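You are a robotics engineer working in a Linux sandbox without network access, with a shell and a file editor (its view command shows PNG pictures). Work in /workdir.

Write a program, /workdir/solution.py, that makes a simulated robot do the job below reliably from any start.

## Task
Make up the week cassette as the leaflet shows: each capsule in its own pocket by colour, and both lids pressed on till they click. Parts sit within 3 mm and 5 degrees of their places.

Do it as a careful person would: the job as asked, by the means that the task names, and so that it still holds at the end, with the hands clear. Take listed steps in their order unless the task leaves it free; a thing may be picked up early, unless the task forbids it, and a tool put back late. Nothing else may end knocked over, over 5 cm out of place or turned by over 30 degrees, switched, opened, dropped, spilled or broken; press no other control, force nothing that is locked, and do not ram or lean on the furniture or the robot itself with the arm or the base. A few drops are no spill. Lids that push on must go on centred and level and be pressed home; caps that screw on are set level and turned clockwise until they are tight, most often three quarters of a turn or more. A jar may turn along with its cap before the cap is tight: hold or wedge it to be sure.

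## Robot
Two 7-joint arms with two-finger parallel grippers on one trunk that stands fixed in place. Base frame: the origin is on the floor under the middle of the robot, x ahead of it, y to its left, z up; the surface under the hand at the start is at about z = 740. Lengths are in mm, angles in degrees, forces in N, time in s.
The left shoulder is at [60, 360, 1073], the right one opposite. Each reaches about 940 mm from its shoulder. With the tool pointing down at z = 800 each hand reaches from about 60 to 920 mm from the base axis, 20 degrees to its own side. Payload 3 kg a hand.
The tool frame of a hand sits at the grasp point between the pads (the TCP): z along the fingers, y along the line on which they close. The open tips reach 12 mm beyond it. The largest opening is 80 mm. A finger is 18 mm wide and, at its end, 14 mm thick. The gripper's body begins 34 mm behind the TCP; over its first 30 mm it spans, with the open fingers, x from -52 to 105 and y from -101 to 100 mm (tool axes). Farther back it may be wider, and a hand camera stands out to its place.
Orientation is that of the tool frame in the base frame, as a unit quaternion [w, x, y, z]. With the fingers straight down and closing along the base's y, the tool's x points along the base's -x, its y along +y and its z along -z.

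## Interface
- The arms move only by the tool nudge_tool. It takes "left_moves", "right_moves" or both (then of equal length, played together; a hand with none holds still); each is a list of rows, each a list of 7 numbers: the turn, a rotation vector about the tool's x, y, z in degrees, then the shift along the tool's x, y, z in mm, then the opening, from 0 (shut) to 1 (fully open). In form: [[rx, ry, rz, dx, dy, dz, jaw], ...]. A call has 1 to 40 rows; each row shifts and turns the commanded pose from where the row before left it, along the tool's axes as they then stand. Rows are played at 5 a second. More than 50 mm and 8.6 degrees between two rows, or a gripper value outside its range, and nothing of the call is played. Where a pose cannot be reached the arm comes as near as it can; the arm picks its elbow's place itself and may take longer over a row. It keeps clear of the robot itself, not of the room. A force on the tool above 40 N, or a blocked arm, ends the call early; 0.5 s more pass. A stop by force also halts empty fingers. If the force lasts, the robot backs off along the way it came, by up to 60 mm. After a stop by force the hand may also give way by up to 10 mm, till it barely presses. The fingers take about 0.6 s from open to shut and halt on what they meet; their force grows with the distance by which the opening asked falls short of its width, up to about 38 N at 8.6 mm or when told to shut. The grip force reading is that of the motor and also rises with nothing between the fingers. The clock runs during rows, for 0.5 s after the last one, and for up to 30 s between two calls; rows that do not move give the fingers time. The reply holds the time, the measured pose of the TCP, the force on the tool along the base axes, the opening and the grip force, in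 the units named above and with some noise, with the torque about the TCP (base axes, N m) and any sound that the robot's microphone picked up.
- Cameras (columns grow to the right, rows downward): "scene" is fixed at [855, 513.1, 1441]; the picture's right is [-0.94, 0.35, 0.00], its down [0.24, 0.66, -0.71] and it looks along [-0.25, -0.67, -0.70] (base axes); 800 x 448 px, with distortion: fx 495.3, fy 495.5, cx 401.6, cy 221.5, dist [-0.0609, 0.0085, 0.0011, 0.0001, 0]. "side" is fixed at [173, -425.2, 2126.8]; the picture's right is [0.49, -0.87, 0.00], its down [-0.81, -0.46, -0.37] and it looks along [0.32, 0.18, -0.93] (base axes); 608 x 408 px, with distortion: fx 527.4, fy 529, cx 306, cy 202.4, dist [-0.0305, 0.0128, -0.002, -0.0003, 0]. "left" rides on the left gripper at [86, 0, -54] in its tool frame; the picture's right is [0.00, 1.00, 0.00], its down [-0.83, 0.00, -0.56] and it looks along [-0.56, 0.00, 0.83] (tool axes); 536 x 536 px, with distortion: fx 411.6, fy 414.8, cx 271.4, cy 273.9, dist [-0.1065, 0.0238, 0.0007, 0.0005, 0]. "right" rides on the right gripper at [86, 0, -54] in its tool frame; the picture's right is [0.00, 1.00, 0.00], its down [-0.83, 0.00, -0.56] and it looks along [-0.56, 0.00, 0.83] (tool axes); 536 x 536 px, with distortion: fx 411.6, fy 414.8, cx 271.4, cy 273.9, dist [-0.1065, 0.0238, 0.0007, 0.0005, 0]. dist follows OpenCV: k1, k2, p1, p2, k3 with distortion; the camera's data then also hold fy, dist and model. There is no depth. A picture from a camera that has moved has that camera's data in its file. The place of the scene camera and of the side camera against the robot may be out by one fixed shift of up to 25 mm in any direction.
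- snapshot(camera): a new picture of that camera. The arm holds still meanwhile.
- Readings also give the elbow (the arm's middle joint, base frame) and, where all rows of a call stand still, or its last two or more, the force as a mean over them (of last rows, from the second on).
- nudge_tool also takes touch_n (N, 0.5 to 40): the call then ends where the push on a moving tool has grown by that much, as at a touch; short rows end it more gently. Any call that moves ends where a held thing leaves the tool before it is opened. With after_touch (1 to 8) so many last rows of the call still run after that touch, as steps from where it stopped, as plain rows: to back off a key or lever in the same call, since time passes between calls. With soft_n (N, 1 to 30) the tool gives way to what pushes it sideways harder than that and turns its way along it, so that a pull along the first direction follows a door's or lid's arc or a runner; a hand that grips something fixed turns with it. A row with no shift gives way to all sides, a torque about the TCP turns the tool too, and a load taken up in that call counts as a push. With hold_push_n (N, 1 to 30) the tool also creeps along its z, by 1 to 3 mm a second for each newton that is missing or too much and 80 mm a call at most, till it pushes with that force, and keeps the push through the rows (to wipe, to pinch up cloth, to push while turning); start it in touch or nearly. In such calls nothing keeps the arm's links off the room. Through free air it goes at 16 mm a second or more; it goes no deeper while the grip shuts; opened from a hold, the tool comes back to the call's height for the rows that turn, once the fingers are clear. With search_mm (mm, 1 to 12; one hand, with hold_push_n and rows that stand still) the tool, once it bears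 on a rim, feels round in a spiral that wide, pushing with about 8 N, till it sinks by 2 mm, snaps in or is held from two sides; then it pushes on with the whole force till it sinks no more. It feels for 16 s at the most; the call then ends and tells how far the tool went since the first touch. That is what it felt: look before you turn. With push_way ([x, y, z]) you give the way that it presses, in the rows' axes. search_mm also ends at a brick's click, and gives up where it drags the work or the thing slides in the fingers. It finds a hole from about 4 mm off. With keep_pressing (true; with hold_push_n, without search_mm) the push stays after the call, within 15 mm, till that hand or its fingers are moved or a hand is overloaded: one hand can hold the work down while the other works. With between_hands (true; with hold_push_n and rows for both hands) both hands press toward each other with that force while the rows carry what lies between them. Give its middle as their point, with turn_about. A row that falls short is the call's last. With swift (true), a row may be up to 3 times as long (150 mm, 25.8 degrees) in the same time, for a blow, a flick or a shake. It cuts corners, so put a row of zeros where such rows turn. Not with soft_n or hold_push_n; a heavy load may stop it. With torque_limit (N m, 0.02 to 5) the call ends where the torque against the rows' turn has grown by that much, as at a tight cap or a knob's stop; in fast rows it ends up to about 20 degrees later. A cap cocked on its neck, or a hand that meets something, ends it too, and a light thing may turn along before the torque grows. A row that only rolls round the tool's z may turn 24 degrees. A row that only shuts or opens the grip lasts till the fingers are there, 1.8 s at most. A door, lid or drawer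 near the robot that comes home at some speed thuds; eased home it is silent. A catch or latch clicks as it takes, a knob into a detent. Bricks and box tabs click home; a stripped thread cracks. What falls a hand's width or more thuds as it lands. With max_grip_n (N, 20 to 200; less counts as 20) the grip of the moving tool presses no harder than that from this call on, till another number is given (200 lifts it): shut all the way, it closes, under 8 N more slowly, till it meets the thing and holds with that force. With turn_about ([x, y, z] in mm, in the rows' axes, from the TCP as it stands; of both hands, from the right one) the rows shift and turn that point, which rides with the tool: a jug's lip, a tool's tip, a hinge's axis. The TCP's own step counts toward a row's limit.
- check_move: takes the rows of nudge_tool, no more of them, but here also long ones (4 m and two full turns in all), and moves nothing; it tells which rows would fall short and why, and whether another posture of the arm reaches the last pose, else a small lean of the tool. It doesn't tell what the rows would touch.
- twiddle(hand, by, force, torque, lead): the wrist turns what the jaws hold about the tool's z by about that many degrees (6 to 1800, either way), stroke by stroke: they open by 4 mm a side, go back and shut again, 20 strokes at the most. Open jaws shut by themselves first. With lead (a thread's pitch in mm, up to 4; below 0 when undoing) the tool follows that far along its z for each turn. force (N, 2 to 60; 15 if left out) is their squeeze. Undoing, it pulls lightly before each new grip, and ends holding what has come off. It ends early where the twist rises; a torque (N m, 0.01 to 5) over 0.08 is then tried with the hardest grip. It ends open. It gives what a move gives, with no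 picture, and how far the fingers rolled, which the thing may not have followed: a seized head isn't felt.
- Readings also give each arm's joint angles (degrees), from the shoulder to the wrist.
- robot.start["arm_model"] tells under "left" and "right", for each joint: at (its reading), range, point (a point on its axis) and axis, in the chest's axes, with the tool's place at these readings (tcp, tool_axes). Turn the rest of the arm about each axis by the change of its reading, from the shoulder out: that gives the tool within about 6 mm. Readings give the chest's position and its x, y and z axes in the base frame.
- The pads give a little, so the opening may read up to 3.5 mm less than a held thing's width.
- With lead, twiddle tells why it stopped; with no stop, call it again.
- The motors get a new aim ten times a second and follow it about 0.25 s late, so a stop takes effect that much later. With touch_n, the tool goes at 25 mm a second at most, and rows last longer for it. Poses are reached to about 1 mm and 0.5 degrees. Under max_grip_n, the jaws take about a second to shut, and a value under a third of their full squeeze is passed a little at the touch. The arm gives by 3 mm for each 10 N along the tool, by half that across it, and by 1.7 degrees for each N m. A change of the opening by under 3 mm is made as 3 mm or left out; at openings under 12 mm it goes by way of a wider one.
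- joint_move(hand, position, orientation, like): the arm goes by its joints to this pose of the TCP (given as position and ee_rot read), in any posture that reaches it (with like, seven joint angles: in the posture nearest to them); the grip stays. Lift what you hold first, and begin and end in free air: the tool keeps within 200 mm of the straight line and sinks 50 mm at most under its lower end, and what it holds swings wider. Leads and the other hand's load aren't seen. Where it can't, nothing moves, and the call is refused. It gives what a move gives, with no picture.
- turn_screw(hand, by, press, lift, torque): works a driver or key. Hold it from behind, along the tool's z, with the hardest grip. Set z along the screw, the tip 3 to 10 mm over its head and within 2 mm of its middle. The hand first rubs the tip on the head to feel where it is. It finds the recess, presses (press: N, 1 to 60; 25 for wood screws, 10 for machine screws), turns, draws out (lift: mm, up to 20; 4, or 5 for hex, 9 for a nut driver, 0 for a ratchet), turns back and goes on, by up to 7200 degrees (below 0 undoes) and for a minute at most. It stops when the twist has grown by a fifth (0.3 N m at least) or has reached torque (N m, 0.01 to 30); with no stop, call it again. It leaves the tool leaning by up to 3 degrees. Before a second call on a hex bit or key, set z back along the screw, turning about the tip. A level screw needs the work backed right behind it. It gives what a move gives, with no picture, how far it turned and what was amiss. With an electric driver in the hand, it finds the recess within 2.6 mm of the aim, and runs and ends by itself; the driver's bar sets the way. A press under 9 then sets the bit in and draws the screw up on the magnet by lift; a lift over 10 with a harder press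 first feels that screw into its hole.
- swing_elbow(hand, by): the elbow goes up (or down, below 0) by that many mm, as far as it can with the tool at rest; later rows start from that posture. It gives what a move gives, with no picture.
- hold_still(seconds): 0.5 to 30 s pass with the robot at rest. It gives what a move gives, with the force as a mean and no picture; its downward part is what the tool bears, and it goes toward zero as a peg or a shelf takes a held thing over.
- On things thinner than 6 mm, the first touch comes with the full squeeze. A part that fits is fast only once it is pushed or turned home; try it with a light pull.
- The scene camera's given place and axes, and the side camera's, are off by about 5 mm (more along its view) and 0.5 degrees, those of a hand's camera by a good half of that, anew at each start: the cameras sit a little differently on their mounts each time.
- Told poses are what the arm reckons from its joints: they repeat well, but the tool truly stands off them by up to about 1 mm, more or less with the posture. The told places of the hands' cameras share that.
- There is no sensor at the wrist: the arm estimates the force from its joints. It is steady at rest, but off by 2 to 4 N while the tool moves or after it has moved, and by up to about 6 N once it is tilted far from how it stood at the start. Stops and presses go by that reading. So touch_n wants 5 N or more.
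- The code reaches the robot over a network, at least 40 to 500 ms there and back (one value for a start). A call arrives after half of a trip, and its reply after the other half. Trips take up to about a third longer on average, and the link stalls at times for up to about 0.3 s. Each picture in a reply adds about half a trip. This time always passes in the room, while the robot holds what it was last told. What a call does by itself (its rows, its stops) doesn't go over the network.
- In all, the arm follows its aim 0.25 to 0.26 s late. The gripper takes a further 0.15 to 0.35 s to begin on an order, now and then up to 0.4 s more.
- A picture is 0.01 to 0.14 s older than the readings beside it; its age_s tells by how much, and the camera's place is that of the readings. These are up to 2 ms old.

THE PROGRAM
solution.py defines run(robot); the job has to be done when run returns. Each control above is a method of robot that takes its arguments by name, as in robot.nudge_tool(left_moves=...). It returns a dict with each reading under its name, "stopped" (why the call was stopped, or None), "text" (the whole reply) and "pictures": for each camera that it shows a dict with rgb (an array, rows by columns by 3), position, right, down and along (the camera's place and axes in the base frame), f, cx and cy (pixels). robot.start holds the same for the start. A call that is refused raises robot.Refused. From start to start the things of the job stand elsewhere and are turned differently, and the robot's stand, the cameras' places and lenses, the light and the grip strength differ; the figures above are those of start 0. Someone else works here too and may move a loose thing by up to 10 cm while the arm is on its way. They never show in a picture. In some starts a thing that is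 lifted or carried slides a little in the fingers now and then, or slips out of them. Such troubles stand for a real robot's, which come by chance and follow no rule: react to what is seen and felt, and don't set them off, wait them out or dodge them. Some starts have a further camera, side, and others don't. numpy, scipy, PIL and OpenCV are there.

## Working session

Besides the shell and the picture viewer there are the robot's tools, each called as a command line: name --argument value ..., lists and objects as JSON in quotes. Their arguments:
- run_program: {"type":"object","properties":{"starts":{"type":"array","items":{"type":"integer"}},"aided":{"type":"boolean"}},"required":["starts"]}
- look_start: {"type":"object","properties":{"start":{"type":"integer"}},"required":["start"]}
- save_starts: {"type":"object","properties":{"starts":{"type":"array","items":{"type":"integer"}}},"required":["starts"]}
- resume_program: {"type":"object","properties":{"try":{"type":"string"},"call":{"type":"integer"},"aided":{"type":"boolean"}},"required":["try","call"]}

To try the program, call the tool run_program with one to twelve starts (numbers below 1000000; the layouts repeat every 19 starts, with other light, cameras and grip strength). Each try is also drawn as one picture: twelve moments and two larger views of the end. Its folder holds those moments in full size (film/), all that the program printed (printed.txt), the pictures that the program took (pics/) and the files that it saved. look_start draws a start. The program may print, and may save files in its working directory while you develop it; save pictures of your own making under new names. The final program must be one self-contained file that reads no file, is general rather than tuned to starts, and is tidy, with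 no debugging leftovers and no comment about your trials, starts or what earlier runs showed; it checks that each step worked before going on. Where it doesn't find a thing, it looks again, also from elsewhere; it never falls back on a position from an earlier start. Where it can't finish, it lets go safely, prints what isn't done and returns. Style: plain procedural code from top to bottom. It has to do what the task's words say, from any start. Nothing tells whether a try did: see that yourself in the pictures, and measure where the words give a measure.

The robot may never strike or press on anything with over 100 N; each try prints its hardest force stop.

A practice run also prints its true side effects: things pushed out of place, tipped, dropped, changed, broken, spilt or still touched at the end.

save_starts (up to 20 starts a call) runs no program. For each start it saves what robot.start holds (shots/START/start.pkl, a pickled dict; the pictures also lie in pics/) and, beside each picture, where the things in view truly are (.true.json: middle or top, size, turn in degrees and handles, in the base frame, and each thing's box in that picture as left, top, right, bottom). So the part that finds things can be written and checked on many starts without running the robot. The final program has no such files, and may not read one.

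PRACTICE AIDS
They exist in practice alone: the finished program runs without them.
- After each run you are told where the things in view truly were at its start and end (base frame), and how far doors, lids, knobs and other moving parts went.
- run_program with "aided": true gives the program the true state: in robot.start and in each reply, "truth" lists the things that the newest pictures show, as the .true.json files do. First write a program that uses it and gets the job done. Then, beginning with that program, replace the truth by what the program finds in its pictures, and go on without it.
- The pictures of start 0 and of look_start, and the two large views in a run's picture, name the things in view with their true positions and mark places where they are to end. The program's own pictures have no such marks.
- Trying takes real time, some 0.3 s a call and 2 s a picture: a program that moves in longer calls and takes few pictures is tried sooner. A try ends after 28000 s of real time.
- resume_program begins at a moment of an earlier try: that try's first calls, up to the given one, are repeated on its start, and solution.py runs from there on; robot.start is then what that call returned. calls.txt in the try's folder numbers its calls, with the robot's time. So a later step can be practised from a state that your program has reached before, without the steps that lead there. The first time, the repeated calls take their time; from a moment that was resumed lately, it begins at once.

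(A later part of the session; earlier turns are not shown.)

run_program --starts '[10,11,12,13,14,15,16,17,18]' --aided true

```text
start 10: the program ran to its end; ended at 47 s after 37 calls; force stops 0; side effects: none; picture: runs/006_start10/film.png
truly, at the start (base frame, mm): week cassette middle [608.0, -145.0, 747.0], turned 179.0 degrees; morning strip middle [574.0, -487.0, 753.0], turned -84.0 degrees; moringa capsule middle [582.0, 179.0, 749.0], turned -1.0 degrees; beetroot capsule middle [702.0, 177.0, 749.0], turned 6.0 degrees; moringa capsule middle [563.0, 146.0, 749.0], turned 148.0 degrees; beetroot capsule middle [699.0, 117.0, 749.0], turned -119.0 degrees; moringa capsule middle [580.0, 35.0, 750.0], turned 111.0 degrees; calcium capsule middle [745.0, 182.0, 749.0], turned -138.0 degrees; calcium capsule middle [771.0, 115.0, 749.0], turned 95.0 degrees; evening strip middle [639.0, -455.0, 753.0], turned -86.0 degrees; black seed capsule middle [661.0, 244.0, 749.0], turned -34.0 degrees; calcium capsule middle [738.0, 270.0, 749.0], turned -67.0 degrees; black seed capsule middle [642.0, 178.0, 749.0], turned -8.0 degrees; beetroot capsule middle [703.0, 227.0, 749.0], turned -8.0 degrees; black seed capsule middle [633.0, 143.0, 749.0], turned 33.0 degrees; moringa capsule middle [460.0, 216.0, 745.0], turned 173.0 degrees
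truly, at the end (base frame, mm): week cassette middle [608.0, -145.0, 747.0], turned 179.0 degrees; morning strip middle [574.0, -487.0, 753.0], turned -84.0 degrees; moringa capsule middle [582.0, 179.0, 749.0], turned -1.0 degrees; beetroot capsule middle [702.0, 177.0, 749.0], turned 6.0 degrees; moringa capsule middle [563.0, 146.0, 749.0], turned 148.0 degrees; beetroot capsule middle [699.0, 117.0, 749.0], turned -119.0 degrees; moringa capsule middle [580.0, 35.0, 750.0], turned 111.0 degrees; calcium capsule middle [745.0, 182.0, 749.0], turned -138.0 degrees; calcium capsule middle [771.0, 115.0, 749.0], turned 95.0 degrees; evening strip middle [639.0, -455.0, 753.0], turned -86.0 degrees; black seed capsule middle [661.0, 244.0, 749.0], turned -34.0 degrees; calcium capsule middle [738.0, 270.0, 749.0], turned -67.0 degrees; black seed capsule middle [642.0, 178.0, 749.0], turned -8.0 degrees; beetroot capsule middle [703.0, 227.0, 749.0], turned -8.0 degrees; black seed capsule middle [633.0, 143.0, 749.0], turned 33.0 degrees; moringa capsule middle [460.0, 216.0, 745.0], turned 173.0 degrees

start 11: the program ran to its end; ended at 48 s after 37 calls; force stops 0; side effects: none; picture: runs/006_start11/film.png
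truly, at the start (base frame, mm): week cassette middle [694.0, -201.0, 747.0], turned -102.0 degrees; morning strip middle [624.0, -483.0, 753.0], turned -91.0 degrees; moringa capsule middle [620.0, 97.0, 749.0], turned 85.0 degrees; beetroot capsule middle [764.0, 80.0, 749.0], turned -145.0 degrees; moringa capsule middle [567.0, 34.0, 745.0], turned 100.0 degrees; beetroot capsule middle [751.0, 40.0, 749.0], turned 8.0 degrees; moringa capsule middle [651.0, 7.0, 749.0], turned -99.0 degrees; calcium capsule middle [801.0, 103.0, 749.0], turned -124.0 degrees; calcium capsule middle [810.0, 57.0, 749.0], turned 70.0 degrees; evening strip middle [681.0, -463.0, 753.0], turned -92.0 degrees; black seed capsule middle [690.0, 139.0, 749.0], turned -6.0 degrees; calcium capsule middle [810.0, 141.0, 749.0], turned 1.0 degrees; black seed capsule middle [671.0, 88.0, 749.0], turned 6.0 degrees; beetroot capsule middle [743.0, 184.0, 749.0], turned -54.0 degrees; black seed capsule middle [710.0, 30.0, 749.0], turned 5.0 degrees; moringa capsule middle [600.0, 168.0, 749.0], turned -131.0 degrees
truly, at the end (base frame, mm): week cassette middle [694.0, -201.0, 747.0], turned -102.0 degrees; morning strip middle [624.0, -483.0, 753.0], turned -91.0 degrees; moringa capsule middle [620.0, 97.0, 749.0], turned 85.0 degrees; beetroot capsule middle [764.0, 80.0, 749.0], turned -145.0 degrees; moringa capsule middle [567.0, 34.0, 745.0], turned 100.0 degrees; beetroot capsule middle [751.0, 40.0, 749.0], turned 8.0 degrees; moringa capsule middle [651.0, 7.0, 749.0], turned -99.0 degrees; calcium capsule middle [801.0, 103.0, 749.0], turned -124.0 degrees; calcium capsule middle [810.0, 57.0, 749.0], turned 70.0 degrees; evening strip middle [681.0, -463.0, 753.0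], turned -92.0 degrees; black seed capsule middle [690.0, 139.0, 749.0], turned -6.0 degrees; calcium capsule middle [810.0, 141.0, 749.0], turned 1.0 degrees; black seed capsule middle [671.0, 88.0, 749.0], turned 6.0 degrees; beetroot capsule middle [743.0, 184.0, 749.0], turned -54.0 degrees; black seed capsule middle [710.0, 30.0, 749.0], turned 5.0 degrees; moringa capsule middle [600.0, 168.0, 749.0], turned -131.0 degrees

start 12: the program ran to its end; ended at 56 s after 37 calls; force stops 0; side effects: none; picture: runs/006_start12/film.png
truly, at the start (base frame, mm): week cassette middle [621.0, -258.0, 747.0], turned 14.0 degrees; morning strip middle [568.0, -590.0, 753.0], turned -85.0 degrees; moringa capsule middle [589.0, 35.0, 749.0], turned -91.0 degrees; beetroot capsule middle [695.0, 50.0, 749.0], turned 7.0 degrees; moringa capsule middle [430.0, -50.0, 745.0], turned 39.0 degrees; beetroot capsule middle [701.0, -29.0, 749.0], turned 100.0 degrees; moringa capsule middle [481.0, -76.0, 745.0], turned -134.0 degrees; calcium capsule middle [766.0, 65.0, 749.0], turned 129.0 degrees; calcium capsule middle [766.0, -27.0, 749.0], turned 167.0 degrees; evening strip middle [636.0, -584.0, 753.0], turned -85.0 degrees; black seed capsule middle [668.0, 140.0, 749.0], turned -55.0 degrees; calcium capsule middle [725.0, 141.0, 749.0], turned -105.0 degrees; black seed capsule middle [617.0, 48.0, 749.0], turned 92.0 degrees; beetroot capsule middle [695.0, 100.0, 749.0], turned -7.0 degrees; black seed capsule middle [641.0, 12.0, 749.0], turned -167.0 degrees; moringa capsule middle [552.0, 95.0, 749.0], turned -38.0 degrees
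truly, at the end (base frame, mm): week cassette middle [621.0, -258.0, 747.0], turned 14.0 degrees; morning strip middle [568.0, -590.0, 753.0], turned -85.0 degrees; moringa capsule middle [589.0, 35.0, 749.0], turned -91.0 degrees; beetroot capsule middle [695.0, 50.0, 749.0], turned 7.0 degrees; moringa capsule middle [430.0, -50.0, 745.0], turned 39.0 degrees; beetroot capsule middle [701.0, -29.0, 749.0], turned 100.0 degrees; moringa capsule middle [481.0, -76.0, 745.0], turned -134.0 degrees; calcium capsule middle [766.0, 65.0, 749.0], turned 129.0 degrees; calcium capsule middle [766.0, -27.0, 749.0], turned 167.0 degrees; evening strip middle [636.0, -584.0, 753.0], turned -85.0 degrees; black seed capsule middle [668.0, 140.0, 749.0], turned -55.0 degrees; calcium capsule middle [725.0, 141.0, 749.0], turned -105.0 degrees; black seed capsule middle [617.0, 48.0, 749.0], turned 92.0 degrees; beetroot capsule middle [695.0, 100.0, 749.0], turned -7.0 degrees; black seed capsule middle [641.0, 12.0, 749.0], turned -167.0 degrees; moringa capsule middle [552.0, 95.0, 749.0], turned -38.0 degrees

start 13: the program ran to its end; ended at 58 s after 37 calls; force stops 0; side effects: none; picture: runs/006_start13/film.png
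truly, at the start (base frame, mm): week cassette middle [608.0, -149.0, 747.0], turned -30.0 degrees; morning strip middle [548.0, -434.0, 753.0], turned -95.0 degrees; moringa capsule middle [472.0, 144.0, 745.0], turned -20.0 degrees; beetroot capsule middle [695.0, 150.0, 749.0], turned 7.0 degrees; moringa capsule middle [575.0, 100.0, 749.0], turned 0.0 degrees; beetroot capsule middle [715.0, 69.0, 749.0], turned -138.0 degrees; moringa capsule middle [579.0, 8.0, 749.0], turned 164.0 degrees; calcium capsule middle [755.0, 150.0, 749.0], turned -7.0 degrees; calcium capsule middle [766.0, 29.0, 749.0], turned -90.0 degrees; evening strip middle [616.0, -440.0, 753.0], turned -95.0 degrees; black seed capsule middle [611.0, 234.0, 749.0], turned 34.0 degrees; calcium capsule middle [755.0, 200.0, 749.0], turned 0.0 degrees; black seed capsule middle [635.0, 150.0, 749.0], turned -7.0 degrees; beetroot capsule middle [669.0, 185.0, 749.0], turned -28.0 degrees; black seed capsule middle [614.0, 112.0, 749.0], turned -175.0 degrees; moringa capsule middle [506.0, 214.0, 745.0], turned 125.0 degrees
truly, at the end (base frame, mm): week cassette middle [608.0, -149.0, 747.0], turned -30.0 degrees; morning strip middle [548.0, -434.0, 753.0], turned -95.0 degrees; moringa capsule middle [472.0, 144.0, 745.0], turned -20.0 degrees; beetroot capsule middle [695.0, 150.0, 749.0], turned 7.0 degrees; moringa capsule middle [575.0, 100.0, 749.0], turned 0.0 degrees; beetroot capsule middle [715.0, 69.0, 749.0], turned -138.0 degrees; moringa capsule middle [579.0, 8.0, 749.0], turned 164.0 degrees; calcium capsule middle [755.0, 150.0, 749.0], turned -7.0 degrees; calcium capsule middle [766.0, 29.0, 749.0], turned -90.0 degrees; evening strip middle [616.0, -440.0, 753.0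], turned -95.0 degrees; black seed capsule middle [611.0, 234.0, 749.0], turned 34.0 degrees; calcium capsule middle [755.0, 200.0, 749.0], turned 0.0 degrees; black seed capsule middle [635.0, 150.0, 749.0], turned -7.0 degrees; beetroot capsule middle [669.0, 185.0, 749.0], turned -28.0 degrees; black seed capsule middle [614.0, 112.0, 749.0], turned -175.0 degrees; moringa capsule middle [506.0, 214.0, 745.0], turned 125.0 degrees

start 14: the program crashed; ended at 39 s after 36 calls; force stops 0; side effects: none; picture: runs/006_start14/film.png
truly, at the start (base frame, mm): week cassette middle [753.0, -87.0, 747.0], turned 148.0 degrees; morning strip middle [457.0, -398.0, 749.0], turned -69.0 degrees; moringa capsule middle [531.0, 186.0, 745.0], turned -78.0 degrees; beetroot capsule middle [745.0, 200.0, 749.0], turned 7.0 degrees; moringa capsule middle [494.0, 78.0, 745.0], turned -130.0 degrees; beetroot capsule middle [783.0, 116.0, 749.0], turned -143.0 degrees; moringa capsule middle [625.0, 100.0, 749.0], turned 0.0 degrees; calcium capsule middle [825.0, 214.0, 749.0], turned 91.0 degrees; calcium capsule middle [805.0, 150.0, 749.0], turned 7.0 degrees; evening strip middle [689.0, -384.0, 753.0], turned -93.0 degrees; black seed capsule middle [690.0, 230.0, 749.0], turned -6.0 degrees; calcium capsule middle [805.0, 250.0, 749.0], turned 0.0 degrees; black seed capsule middle [685.0, 200.0, 749.0], turned -7.0 degrees; beetroot capsule middle [763.0, 289.0, 749.0], turned -23.0 degrees; black seed capsule middle [665.0, 167.0, 749.0], turned 98.0 degrees; moringa capsule middle [536.0, 252.0, 745.0], turned -117.0 degrees
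truly, at the end (base frame, mm): week cassette middle [753.0, -87.0, 747.0], turned 148.0 degrees; morning strip middle [457.0, -398.0, 749.0], turned -69.0 degrees; moringa capsule middle [531.0, 186.0, 745.0], turned -78.0 degrees; beetroot capsule middle [745.0, 200.0, 749.0], turned 7.0 degrees; moringa capsule middle [494.0, 78.0, 745.0], turned -130.0 degrees; beetroot capsule middle [783.0, 116.0, 749.0], turned -143.0 degrees; moringa capsule middle [625.0, 100.0, 749.0], turned 0.0 degrees; calcium capsule middle [825.0, 214.0, 749.0], turned 91.0 degrees; calcium capsule middle [805.0, 150.0, 749.0], turned 7.0 degrees; evening strip middle [689.0, -384.0, 753.0], turned -93.0 degrees; black seed capsule middle [690.0, 230.0, 749.0], turned -6.0 degrees; calcium capsule middle [805.0, 250.0, 749.0], turned 0.0 degrees; black seed capsule middle [685.0, 200.0, 749.0], turned -7.0 degrees; beetroot capsule middle [763.0, 289.0, 749.0], turned -23.0 degrees; black seed capsule middle [665.0, 167.0, 749.0], turned 98.0 degrees; moringa capsule middle [536.0, 252.0, 745.0], turned -117.0 degrees
go right [757.96 -84.14 889.75] 30 -20 [-6.36  5.54 -1.75] None [21.5, 74.3, 5.0, 23.3, -6.5, 98.3, 10.7]
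Traceback (most recent call last):
  File "solution.py", line 47, in run
    go(robot,h,p,yaw,pitch); snap(robot,'cassette',h)
    ~~^^^^^^^^^^^^^^^^^^^^^
  File "solution.py", line 19, in go
    for a in range(0,len(rows),40): r=robot.nudge_tool(**{h+'_moves':rows[a:a+40]})
                                      ~~~~~~~~~~~~~~~~^^^^^^^^^^^^^^^^^^^^^^^^^^^^^
Refused: row 1 steps farther than a row can; nothing moved

start 15: the program ran to its end; ended at 42 s after 37 calls; force stops 0; side effects: none; picture: runs/006_start15/film.png
truly, at the start (base frame, mm): week cassette middle [695.0, -74.0, 747.0], turned -34.0 degrees; morning strip middle [598.0, -330.0, 753.0], turned -97.0 degrees; moringa capsule middle [607.0, 222.0, 749.0], turned -126.0 degrees; beetroot capsule middle [760.0, 219.0, 749.0], turned 6.0 degrees; moringa capsule middle [604.0, 137.0, 749.0], turned -30.0 degrees; beetroot capsule middle [759.0, 169.0, 749.0], turned 6.0 degrees; moringa capsule middle [551.0, 101.0, 745.0], turned 127.0 degrees; calcium capsule middle [820.0, 218.0, 749.0], turned -8.0 degrees; calcium capsule middle [811.0, 141.0, 749.0], turned -100.0 degrees; evening strip middle [666.0, -339.0, 753.0], turned -97.0 degrees; black seed capsule middle [701.0, 270.0, 749.0], turned -8.0 degrees; calcium capsule middle [831.0, 257.0, 749.0], turned 36.0 degrees; black seed capsule middle [700.0, 220.0, 749.0], turned -8.0 degrees; beetroot capsule middle [754.0, 246.0, 749.0], turned -168.0 degrees; black seed capsule middle [699.0, 170.0, 749.0], turned -8.0 degrees; moringa capsule middle [553.0, 235.0, 745.0], turned -63.0 degrees
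truly, at the end (base frame, mm): week cassette middle [695.0, -74.0, 747.0], turned -34.0 degrees; morning strip middle [598.0, -330.0, 753.0], turned -97.0 degrees; moringa capsule middle [607.0, 222.0, 749.0], turned -126.0 degrees; beetroot capsule middle [760.0, 219.0, 749.0], turned 6.0 degrees; moringa capsule middle [604.0, 137.0, 749.0], turned -30.0 degrees; beetroot capsule middle [759.0, 169.0, 749.0], turned 6.0 degrees; moringa capsule middle [551.0, 101.0, 745.0], turned 127.0 degrees; calcium capsule middle [820.0, 218.0, 749.0], turned -8.0 degrees; calcium capsule middle [811.0, 141.0, 749.0], turned -100.0 degrees; evening strip middle [666.0, -339.0, 753.0], turned -97.0 degrees; black seed capsule middle [701.0, 270.0, 749.0], turned -8.0 degrees; calcium capsule middle [831.0, 257.0, 749.0], turned 36.0 degrees; black seed capsule middle [700.0, 220.0, 749.0], turned -8.0 degrees; beetroot capsule middle [754.0, 246.0, 749.0], turned -168.0 degrees; black seed capsule middle [699.0, 170.0, 749.0], turned -8.0 degrees; moringa capsule middle [553.0, 235.0, 745.0], turned -63.0 degrees

start 16: the program ran to its end; ended at 44 s after 37 calls; force stops 0; side effects: none; picture: runs/006_start16/film.png
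truly, at the start (base frame, mm): week cassette middle [643.0, -121.0, 747.0], turned 83.0 degrees; morning strip middle [438.0, -298.0, 749.0], turned 115.0 degrees; moringa capsule middle [552.0, 220.0, 749.0], turned 80.0 degrees; beetroot capsule middle [690.0, 182.0, 749.0], turned -74.0 degrees; moringa capsule middle [470.0, 65.0, 745.0], turned 30.0 degrees; beetroot capsule middle [712.0, 129.0, 749.0], turned -33.0 degrees; moringa capsule middle [509.0, 65.0, 745.0], turned 91.0 degrees; calcium capsule middle [766.0, 191.0, 749.0], turned -9.0 degrees; calcium capsule middle [766.0, 108.0, 749.0], turned 68.0 degrees; evening strip middle [631.0, -371.0, 753.0], turned -90.0 degrees; black seed capsule middle [648.0, 245.0, 749.0], turned -9.0 degrees; calcium capsule middle [759.0, 258.0, 749.0], turned 154.0 degrees; black seed capsule middle [646.0, 195.0, 749.0], turned -9.0 degrees; beetroot capsule middle [687.0, 232.0, 749.0], turned -22.0 degrees; black seed capsule middle [644.0, 145.0, 749.0], turned -9.0 degrees; moringa capsule middle [466.0, 166.0, 745.0], turned -49.0 degrees
truly, at the end (base frame, mm): week cassette middle [643.0, -121.0, 747.0], turned 83.0 degrees; morning strip middle [438.0, -298.0, 749.0], turned 115.0 degrees; moringa capsule middle [552.0, 220.0, 749.0], turned 80.0 degrees; beetroot capsule middle [690.0, 182.0, 749.0], turned -74.0 degrees; moringa capsule middle [470.0, 65.0, 745.0], turned 30.0 degrees; beetroot capsule middle [712.0, 129.0, 749.0], turned -33.0 degrees; moringa capsule middle [509.0, 65.0, 745.0], turned 91.0 degrees; calcium capsule middle [766.0, 191.0, 749.0], turned -9.0 degrees; calcium capsule middle [766.0, 108.0, 749.0], turned 68.0 degrees; evening strip middle [631.0, -371.0, 753.0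], turned -90.0 degrees; black seed capsule middle [648.0, 245.0, 749.0], turned -9.0 degrees; calcium capsule middle [759.0, 258.0, 749.0], turned 154.0 degrees; black seed capsule middle [646.0, 195.0, 749.0], turned -9.0 degrees; beetroot capsule middle [687.0, 232.0, 749.0], turned -22.0 degrees; black seed capsule middle [644.0, 145.0, 749.0], turned -9.0 degrees; moringa capsule middle [466.0, 166.0, 745.0], turned -49.0 degrees

start 17: the program ran to its end; ended at 50 s after 37 calls; force stops 0; side effects: none; picture: runs/006_start17/film.png
truly, at the start (base frame, mm): week cassette middle [708.0, -140.0, 747.0], turned -179.0 degrees; morning strip middle [510.0, -499.0, 749.0], turned 101.0 degrees; moringa capsule middle [603.0, 177.0, 749.0], turned 97.0 degrees; beetroot capsule middle [742.0, 165.0, 749.0], turned 4.0 degrees; moringa capsule middle [476.0, 78.0, 745.0], turned -145.0 degrees; beetroot capsule middle [739.0, 134.0, 749.0], turned 9.0 degrees; moringa capsule middle [595.0, 48.0, 749.0], turned -55.0 degrees; calcium capsule middle [802.0, 162.0, 749.0], turned -10.0 degrees; calcium capsule middle [799.0, 112.0, 749.0], turned 4.0 degrees; evening strip middle [692.0, -415.0, 753.0], turned -93.0 degrees; black seed capsule middle [665.0, 260.0, 749.0], turned 18.0 degrees; calcium capsule middle [804.0, 212.0, 749.0], turned -3.0 degrees; black seed capsule middle [682.0, 167.0, 749.0], turned -10.0 degrees; beetroot capsule middle [722.0, 235.0, 749.0], turned -58.0 degrees; black seed capsule middle [679.0, 117.0, 749.0], turned -10.0 degrees; moringa capsule middle [565.0, 268.0, 746.0], turned -145.0 degrees
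truly, at the end (base frame, mm): week cassette middle [708.0, -140.0, 747.0], turned -179.0 degrees; morning strip middle [510.0, -499.0, 749.0], turned 101.0 degrees; moringa capsule middle [603.0, 177.0, 749.0], turned 97.0 degrees; beetroot capsule middle [742.0, 165.0, 749.0], turned 4.0 degrees; moringa capsule middle [476.0, 78.0, 745.0], turned -145.0 degrees; beetroot capsule middle [739.0, 134.0, 749.0], turned 9.0 degrees; moringa capsule middle [595.0, 48.0, 749.0], turned -55.0 degrees; calcium capsule middle [802.0, 162.0, 749.0], turned -10.0 degrees; calcium capsule middle [799.0, 112.0, 749.0], turned 4.0 degrees; evening strip middle [692.0, -415.0, 753.0], turned -93.0 degrees; black seed capsule middle [665.0, 260.0, 749.0], turned 18.0 degrees; calcium capsule middle [804.0, 212.0, 749.0], turned -3.0 degrees; black seed capsule middle [682.0, 167.0, 749.0], turned -10.0 degrees; beetroot capsule middle [722.0, 235.0, 749.0], turned -58.0 degrees; black seed capsule middle [679.0, 117.0, 749.0], turned -10.0 degrees; moringa capsule middle [565.0, 268.0, 746.0], turned -145.0 degrees

start 18: the program ran to its end; ended at 50 s after 37 calls; force stops 0; side effects: none; picture: runs/006_start18/film.png
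truly, at the start (base frame, mm): week cassette middle [652.0, -243.0, 747.0], turned 148.0 degrees; morning strip middle [488.0, -477.0, 749.0], turned 94.0 degrees; moringa capsule middle [520.0, 116.0, 745.0], turned 81.0 degrees; beetroot capsule middle [750.0, 76.0, 749.0], turned 78.0 degrees; moringa capsule middle [625.0, 50.0, 749.0], turned 0.0 degrees; beetroot capsule middle [756.0, 26.0, 749.0], turned -158.0 degrees; moringa capsule middle [537.0, 7.0, 745.0], turned -146.0 degrees; calcium capsule middle [805.0, 100.0, 749.0], turned -7.0 degrees; calcium capsule middle [812.0, 19.0, 749.0], turned -55.0 degrees; evening strip middle [681.0, -508.0, 753.0], turned -89.0 degrees; black seed capsule middle [685.0, 150.0, 749.0], turned -7.0 degrees; calcium capsule middle [822.0, 159.0, 749.0], turned -176.0 degrees; black seed capsule middle [685.0, 100.0, 749.0], turned -7.0 degrees; beetroot capsule middle [722.0, 156.0, 749.0], turned -76.0 degrees; black seed capsule middle [667.0, 31.0, 749.0], turned -165.0 degrees; moringa capsule middle [652.0, 133.0, 749.0], turned 99.0 degrees
truly, at the end (base frame, mm): week cassette middle [652.0, -243.0, 747.0], turned 148.0 degrees; morning strip middle [488.0, -477.0, 749.0], turned 94.0 degrees; moringa capsule middle [520.0, 116.0, 745.0], turned 81.0 degrees; beetroot capsule middle [750.0, 76.0, 749.0], turned 78.0 degrees; moringa capsule middle [625.0, 50.0, 749.0], turned 0.0 degrees; beetroot capsule middle [756.0, 26.0, 749.0], turned -158.0 degrees; moringa capsule middle [537.0, 7.0, 745.0], turned -146.0 degrees; calcium capsule middle [805.0, 100.0, 749.0], turned -7.0 degrees; calcium capsule middle [812.0, 19.0, 749.0], turned -55.0 degrees; evening strip middle [681.0, -508.0, 753.0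], turned -89.0 degrees; black seed capsule middle [685.0, 150.0, 749.0], turned -7.0 degrees; calcium capsule middle [822.0, 159.0, 749.0], turned -176.0 degrees; black seed capsule middle [685.0, 100.0, 749.0], turned -7.0 degrees; beetroot capsule middle [722.0, 156.0, 749.0], turned -76.0 degrees; black seed capsule middle [667.0, 31.0, 749.0], turned -165.0 degrees; moringa capsule middle [652.0, 133.0, 749.0], turned 99.0 degrees
```

```bash
cd /workdir; ls; cat tmp/vis.py; cat tmp/collect.py; ls runs runs/005_start0 runs/005_start0/pics
```

```text
pics
runs
shots
solution.py
start0
tmp
import numpy as np, cv2, pickle
from scipy.spatial.transform import Rotation as Rot
from scipy.optimize import least_squares
from scipy.ndimage import map_coordinates, gaussian_filter
def cam(pic,d=np.zeros(6)):
    R=np.column_stack([pic['right'],pic['down'],pic['along']]); u,_,v=np.linalg.svd(R); R=u@v
    return R@Rot.from_rotvec(d[3:],degrees=True).as_matrix(), np.array(pic['position'])+R@d[:3]
def proj(pic,P,d=np.zeros(6)):
    R,p=cam(pic,d); q=(P-p)@R
    x,y=q[...,0]/q[...,2],q[...,1]/q[...,2]; k1,k2,p1,p2,k3=pic['dist']; r=x*x+y*y; g=1+r*(k1+r*(k2+r*k3))
    return np.stack([pic['f']*(x*g+2*p1*x*y+p2*(r+2*x*x))+pic['cx'],pic['fy']*(y*g+p1*(r+2*y*y)+2*p2*x*y)+pic['cy']],-1)
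def Rz(a): return Rot.from_euler('z',a,degrees=True).as_matrix()
def ortho(pic,c,yaw,w,h,res,d=np.zeros(6)):
    X,Y=np.meshgrid(np.arange(-w,w+1e-6,res),np.arange(h,-h-1e-6,-res))
    P=np.stack([X,Y,0*X],-1)@Rz(yaw).T+c
    uv=proj(pic,P,d).astype(np.float32)
    return cv2.remap(pic['rgb'],uv[...,0],uv[...,1],cv2.INTER_CUBIC)
def ticks(im,w,h,res,step=10):
    im=im.copy()
    for x in range(-int(w//step)*step,int(w)+1,step):
        for y in range(-int(h//step)*step,int(h)+1,step):
            cv2.circle(im,(int(round((x+w)/res)),int(round((h-y)/res))),2 if x==0 or y==0 else 1,(255,0,0),-1)
    return im
def save(n,im): cv2.imwrite(n,im[:,:,::-1])
def seg(a,b,step=4,trim=3):
    a=np.array(a,float);b=np.array(b,float);Ln=np.linalg.norm(b-a);t=(b-a)/Ln
    n=max(1,int((Ln-2*trim)/step)+1)
    s=np.linspace(trim,Ln-trim,n) if n>1 else np.array([Ln/2])
    return np.hstack([a+s[:,None]*t,np.tile(t,(n,1))])
def rect(x0,x1,y0,y1,z,step=4,trim=3):
    c=[(x0,y0,z),(x1,y0,z),(x1,y1,z),(x0,y1,z)]
    return np.vstack([seg(c[i],c[(i+1)%4],step,trim) for i in range(4)])
def logim(pic):
    if 'log' not in pic: pic['log']=cv2.GaussianBlur(np.log(pic['rgb'].astype(np.float32)+12),(0,0),.6)
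    return pic['log']
def edges(pic,P,T,d,rng):
    uv=proj(pic,P,d); t=proj(pic,P+T*.5,d)-uv; t/=np.linalg.norm(t,axis=1,keepdims=True); n=np.stack([t[:,1],-t[:,0]],1)
    s=np.arange(-rng-1,rng+1.01,.25); im=logim(pic); prof=0
    for k in (-2,-1,0,1,2):
        q=(uv[:,None]+s[None,:,None]*n[:,None]+k*t[:,None]).astype(np.float32)
        prof=prof+cv2.remap(im,q[...,0],q[...,1],cv2.INTER_CUBIC,borderMode=cv2.BORDER_REPLICATE)/5
    g=np.linalg.norm(prof[:,6:]-prof[:,:-6],axis=2); s=s[3:-3]
    w=g*np.exp(-.5*(s/rng)**2*1.5)
    pk=(g[:,1:-1]>=g[:,:-2])&(g[:,1:-1]>=g[:,2:]); i=np.argmax(w[:,1:-1]*pk,1)+1; a=np.arange(len(P))
    den=g[a,i-1]-2*g[a,i]+g[a,i+1]; off=s[i]+.25*np.clip(.5*(g[a,i-1]-g[a,i+1])/np.minimum(den,-1e-9),-.5,.5)
    ok=pk.any(1)&(g[a,i]>.06)&(uv>4).all(1)&(uv<531).all(1)&~((uv[:,1]>385)&((uv[:,0]<115)|(uv[:,0]>410)))
    return uv+off[:,None]*n,n,ok,off
import json
def loadpic(f):
    p=json.load(open(f[:-4]+'.json')); p={k:(np.array(v) if isinstance(v,list) else v) for k,v in p.items()}; p['rgb']=cv2.imread(f)[:,:,::-1].copy(); return p
def ray(pic,uv,d=np.zeros(6)):
    K=np.array([[pic['f'],0,pic['cx']],[0,pic['fy'],pic['cy']],[0,0,1]])
    q=cv2.undistortPoints(np.array(uv,float).reshape(-1,1,2),K,np.array(pic['dist'],float)).reshape(-1,2)
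    R,p=cam(pic,d); return p,np.c_[q,np.ones(len(q))]@R.T
def hit(pic,uv,z,d=np.zeros(6)):
    p,r=ray(pic,uv,d); return p+r*((z-p[2])/r[:,2])[:,None]
import numpy as np, cv2, pickle
from scipy.spatial.transform import Rotation as Rot
np.set_printoptions(suppress=True,precision=2)
def rot_of(q): return Rot.from_quat([q[1],q[2],q[3],q[0]]).as_matrix()
def Rz(a): return Rot.from_euler('z',a,degrees=True).as_matrix()
FLIP=np.diag([-1.,1,-1])
def att(yaw,lean): return Rot.from_rotvec([lean[0],lean[1],0],degrees=True).as_matrix()@Rz(yaw)@FLIP
S={'log':[],'yaw':{'left':0,'right':0},'lean':{'left':np.zeros(2),'right':np.zeros(2)},'jaw':{'left':1,'right':1}}
def go(robot,h,p,yaw=0,pitch=0,step=45):
    lean=(Rz(yaw)@[0,-pitch,0])[:2]
    r=S['r']; p0=np.array(r[h+'_position']); R0=rot_of(r[h+'_ee_rot']); y0=S['yaw'][h]; l0=S['lean'][h]
    n=int(max(1,np.ceil(np.linalg.norm(p-p0)/step),np.ceil(np.linalg.norm([yaw-y0,*(lean-l0)])/7.5)))
    rows=[];R=R0
    for i in range(1,n+1):
        R1=att(y0+(yaw-y0)*i/n,l0+(lean-l0)*i/n)
        rows.append([*map(float,Rot.from_matrix(R.T@R1).as_rotvec(degrees=True)),*map(float,R.T@(p-p0)/n),S['jaw'][h]]);R=R1
    S['yaw'][h]=yaw; S['lean'][h]=lean
    rows+=[[0,0,0,0,0,0,S['jaw'][h]]]*2
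    for a in range(0,len(rows),40): r=robot.nudge_tool(**{h+'_moves':rows[a:a+40]})
    S['r']=r
    e=np.array(r[h+'_position'])-p
    if np.linalg.norm(e)>2.5 or r['stopped']: print('go',h,p,yaw,pitch,e,r['stopped'],r[h+'_joint angles'])
def snap(robot,tag,h):
    s=robot.snapshot(camera=h); r=S['r']
    S['log'].append(dict(tag=tag,hand=h,pic=s['pictures'][h],truth=s.get('truth'),r={k:v for k,v in r.items() if k not in('pictures','truth','text')}))
def run(robot):
    S['r']=robot.start
    C=[t for t in robot.start['truth'] if 'cassette' in t['name']][0]['centre']
    h='left'
    go(robot,h,[450,260,965],0,-15); snap(robot,'survey',h)
    go(robot,h,[680,260,965],0,-15); snap(robot,'survey',h)
    go(robot,h,[640,120,965],0,-15); snap(robot,'survey',h)
    for w in (44,14):
        S['jaw'][h]=w/80; go(robot,h,[450,380,965],0,0); snap(robot,'finger',h)
    go(robot,h,[420,520,965])
    h='right'
    for p in ([450,-560,965],[680,-560,965],[680,-290,965],[680,-20,965],[450,-20,965],[450,-290,965]):
        go(robot,h,p,0,-15); snap(robot,'survey',h)
    for w in (44,14):
        S['jaw'][h]=w/80; go(robot,h,[400,-150,965],0,0); snap(robot,'finger',h)
    S['jaw'][h]=1
    for p in ([690,-120,990],[690,-260,990]):
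        go(robot,h,p,0,20); snap(robot,'leaflet',h)
    for yaw,pitch,dist in ((-60,0,230),(30,-20,230),(120,0,230)):
        R=att(yaw,(Rz(yaw)@[0,-pitch,0])[:2])
        p=np.array(C)-R@np.array([-0.5628,0,0.8265])*dist-R@np.array([86,0,-54.])
        go(robot,h,p,yaw,pitch); snap(robot,'cassette',h)
    pickle.dump(dict(log=S['log'],start={k:v for k,v in robot.start.items() if k!='pictures'}),open('log.pkl','wb'))
runs:
002_start0
003_start0
004_start0
005_start0
005_start1
005_start2
005_start3
005_start4
005_start5
005_start6
005_start7
005_start8
005_start9
006_start10
006_start11
006_start12
006_start13
006_start14
006_start15
006_start16
006_start17
006_start18

runs/005_start0:
calls.txt
film
film.png
log.pkl
pics
printed.txt
solution.py

runs/005_start0/pics:
000_left.json
000_left.png
000_right.json
000_right.png
000_scene.json
000_scene.png
000_side.json
000_side.png
002_left.json
002_left.png
005_left.json
005_left.png
007_left.json
007_left.png
010_left.json
010_left.png
012_left.json
012_left.png
016_right.json
016_right.png
019_right.json
019_right.png
021_right.json
021_right.png
024_right.json
024_right.png
026_right.json
026_right.png
029_right.json
029_right.png
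031_right.json
031_right.png
034_right.json
034_right.png
036_right.json
036_right.png
039_right.json
039_right.png
041_right.json
041_right.png
044_right.json
044_right.png
046_right.json
046_right.png
```

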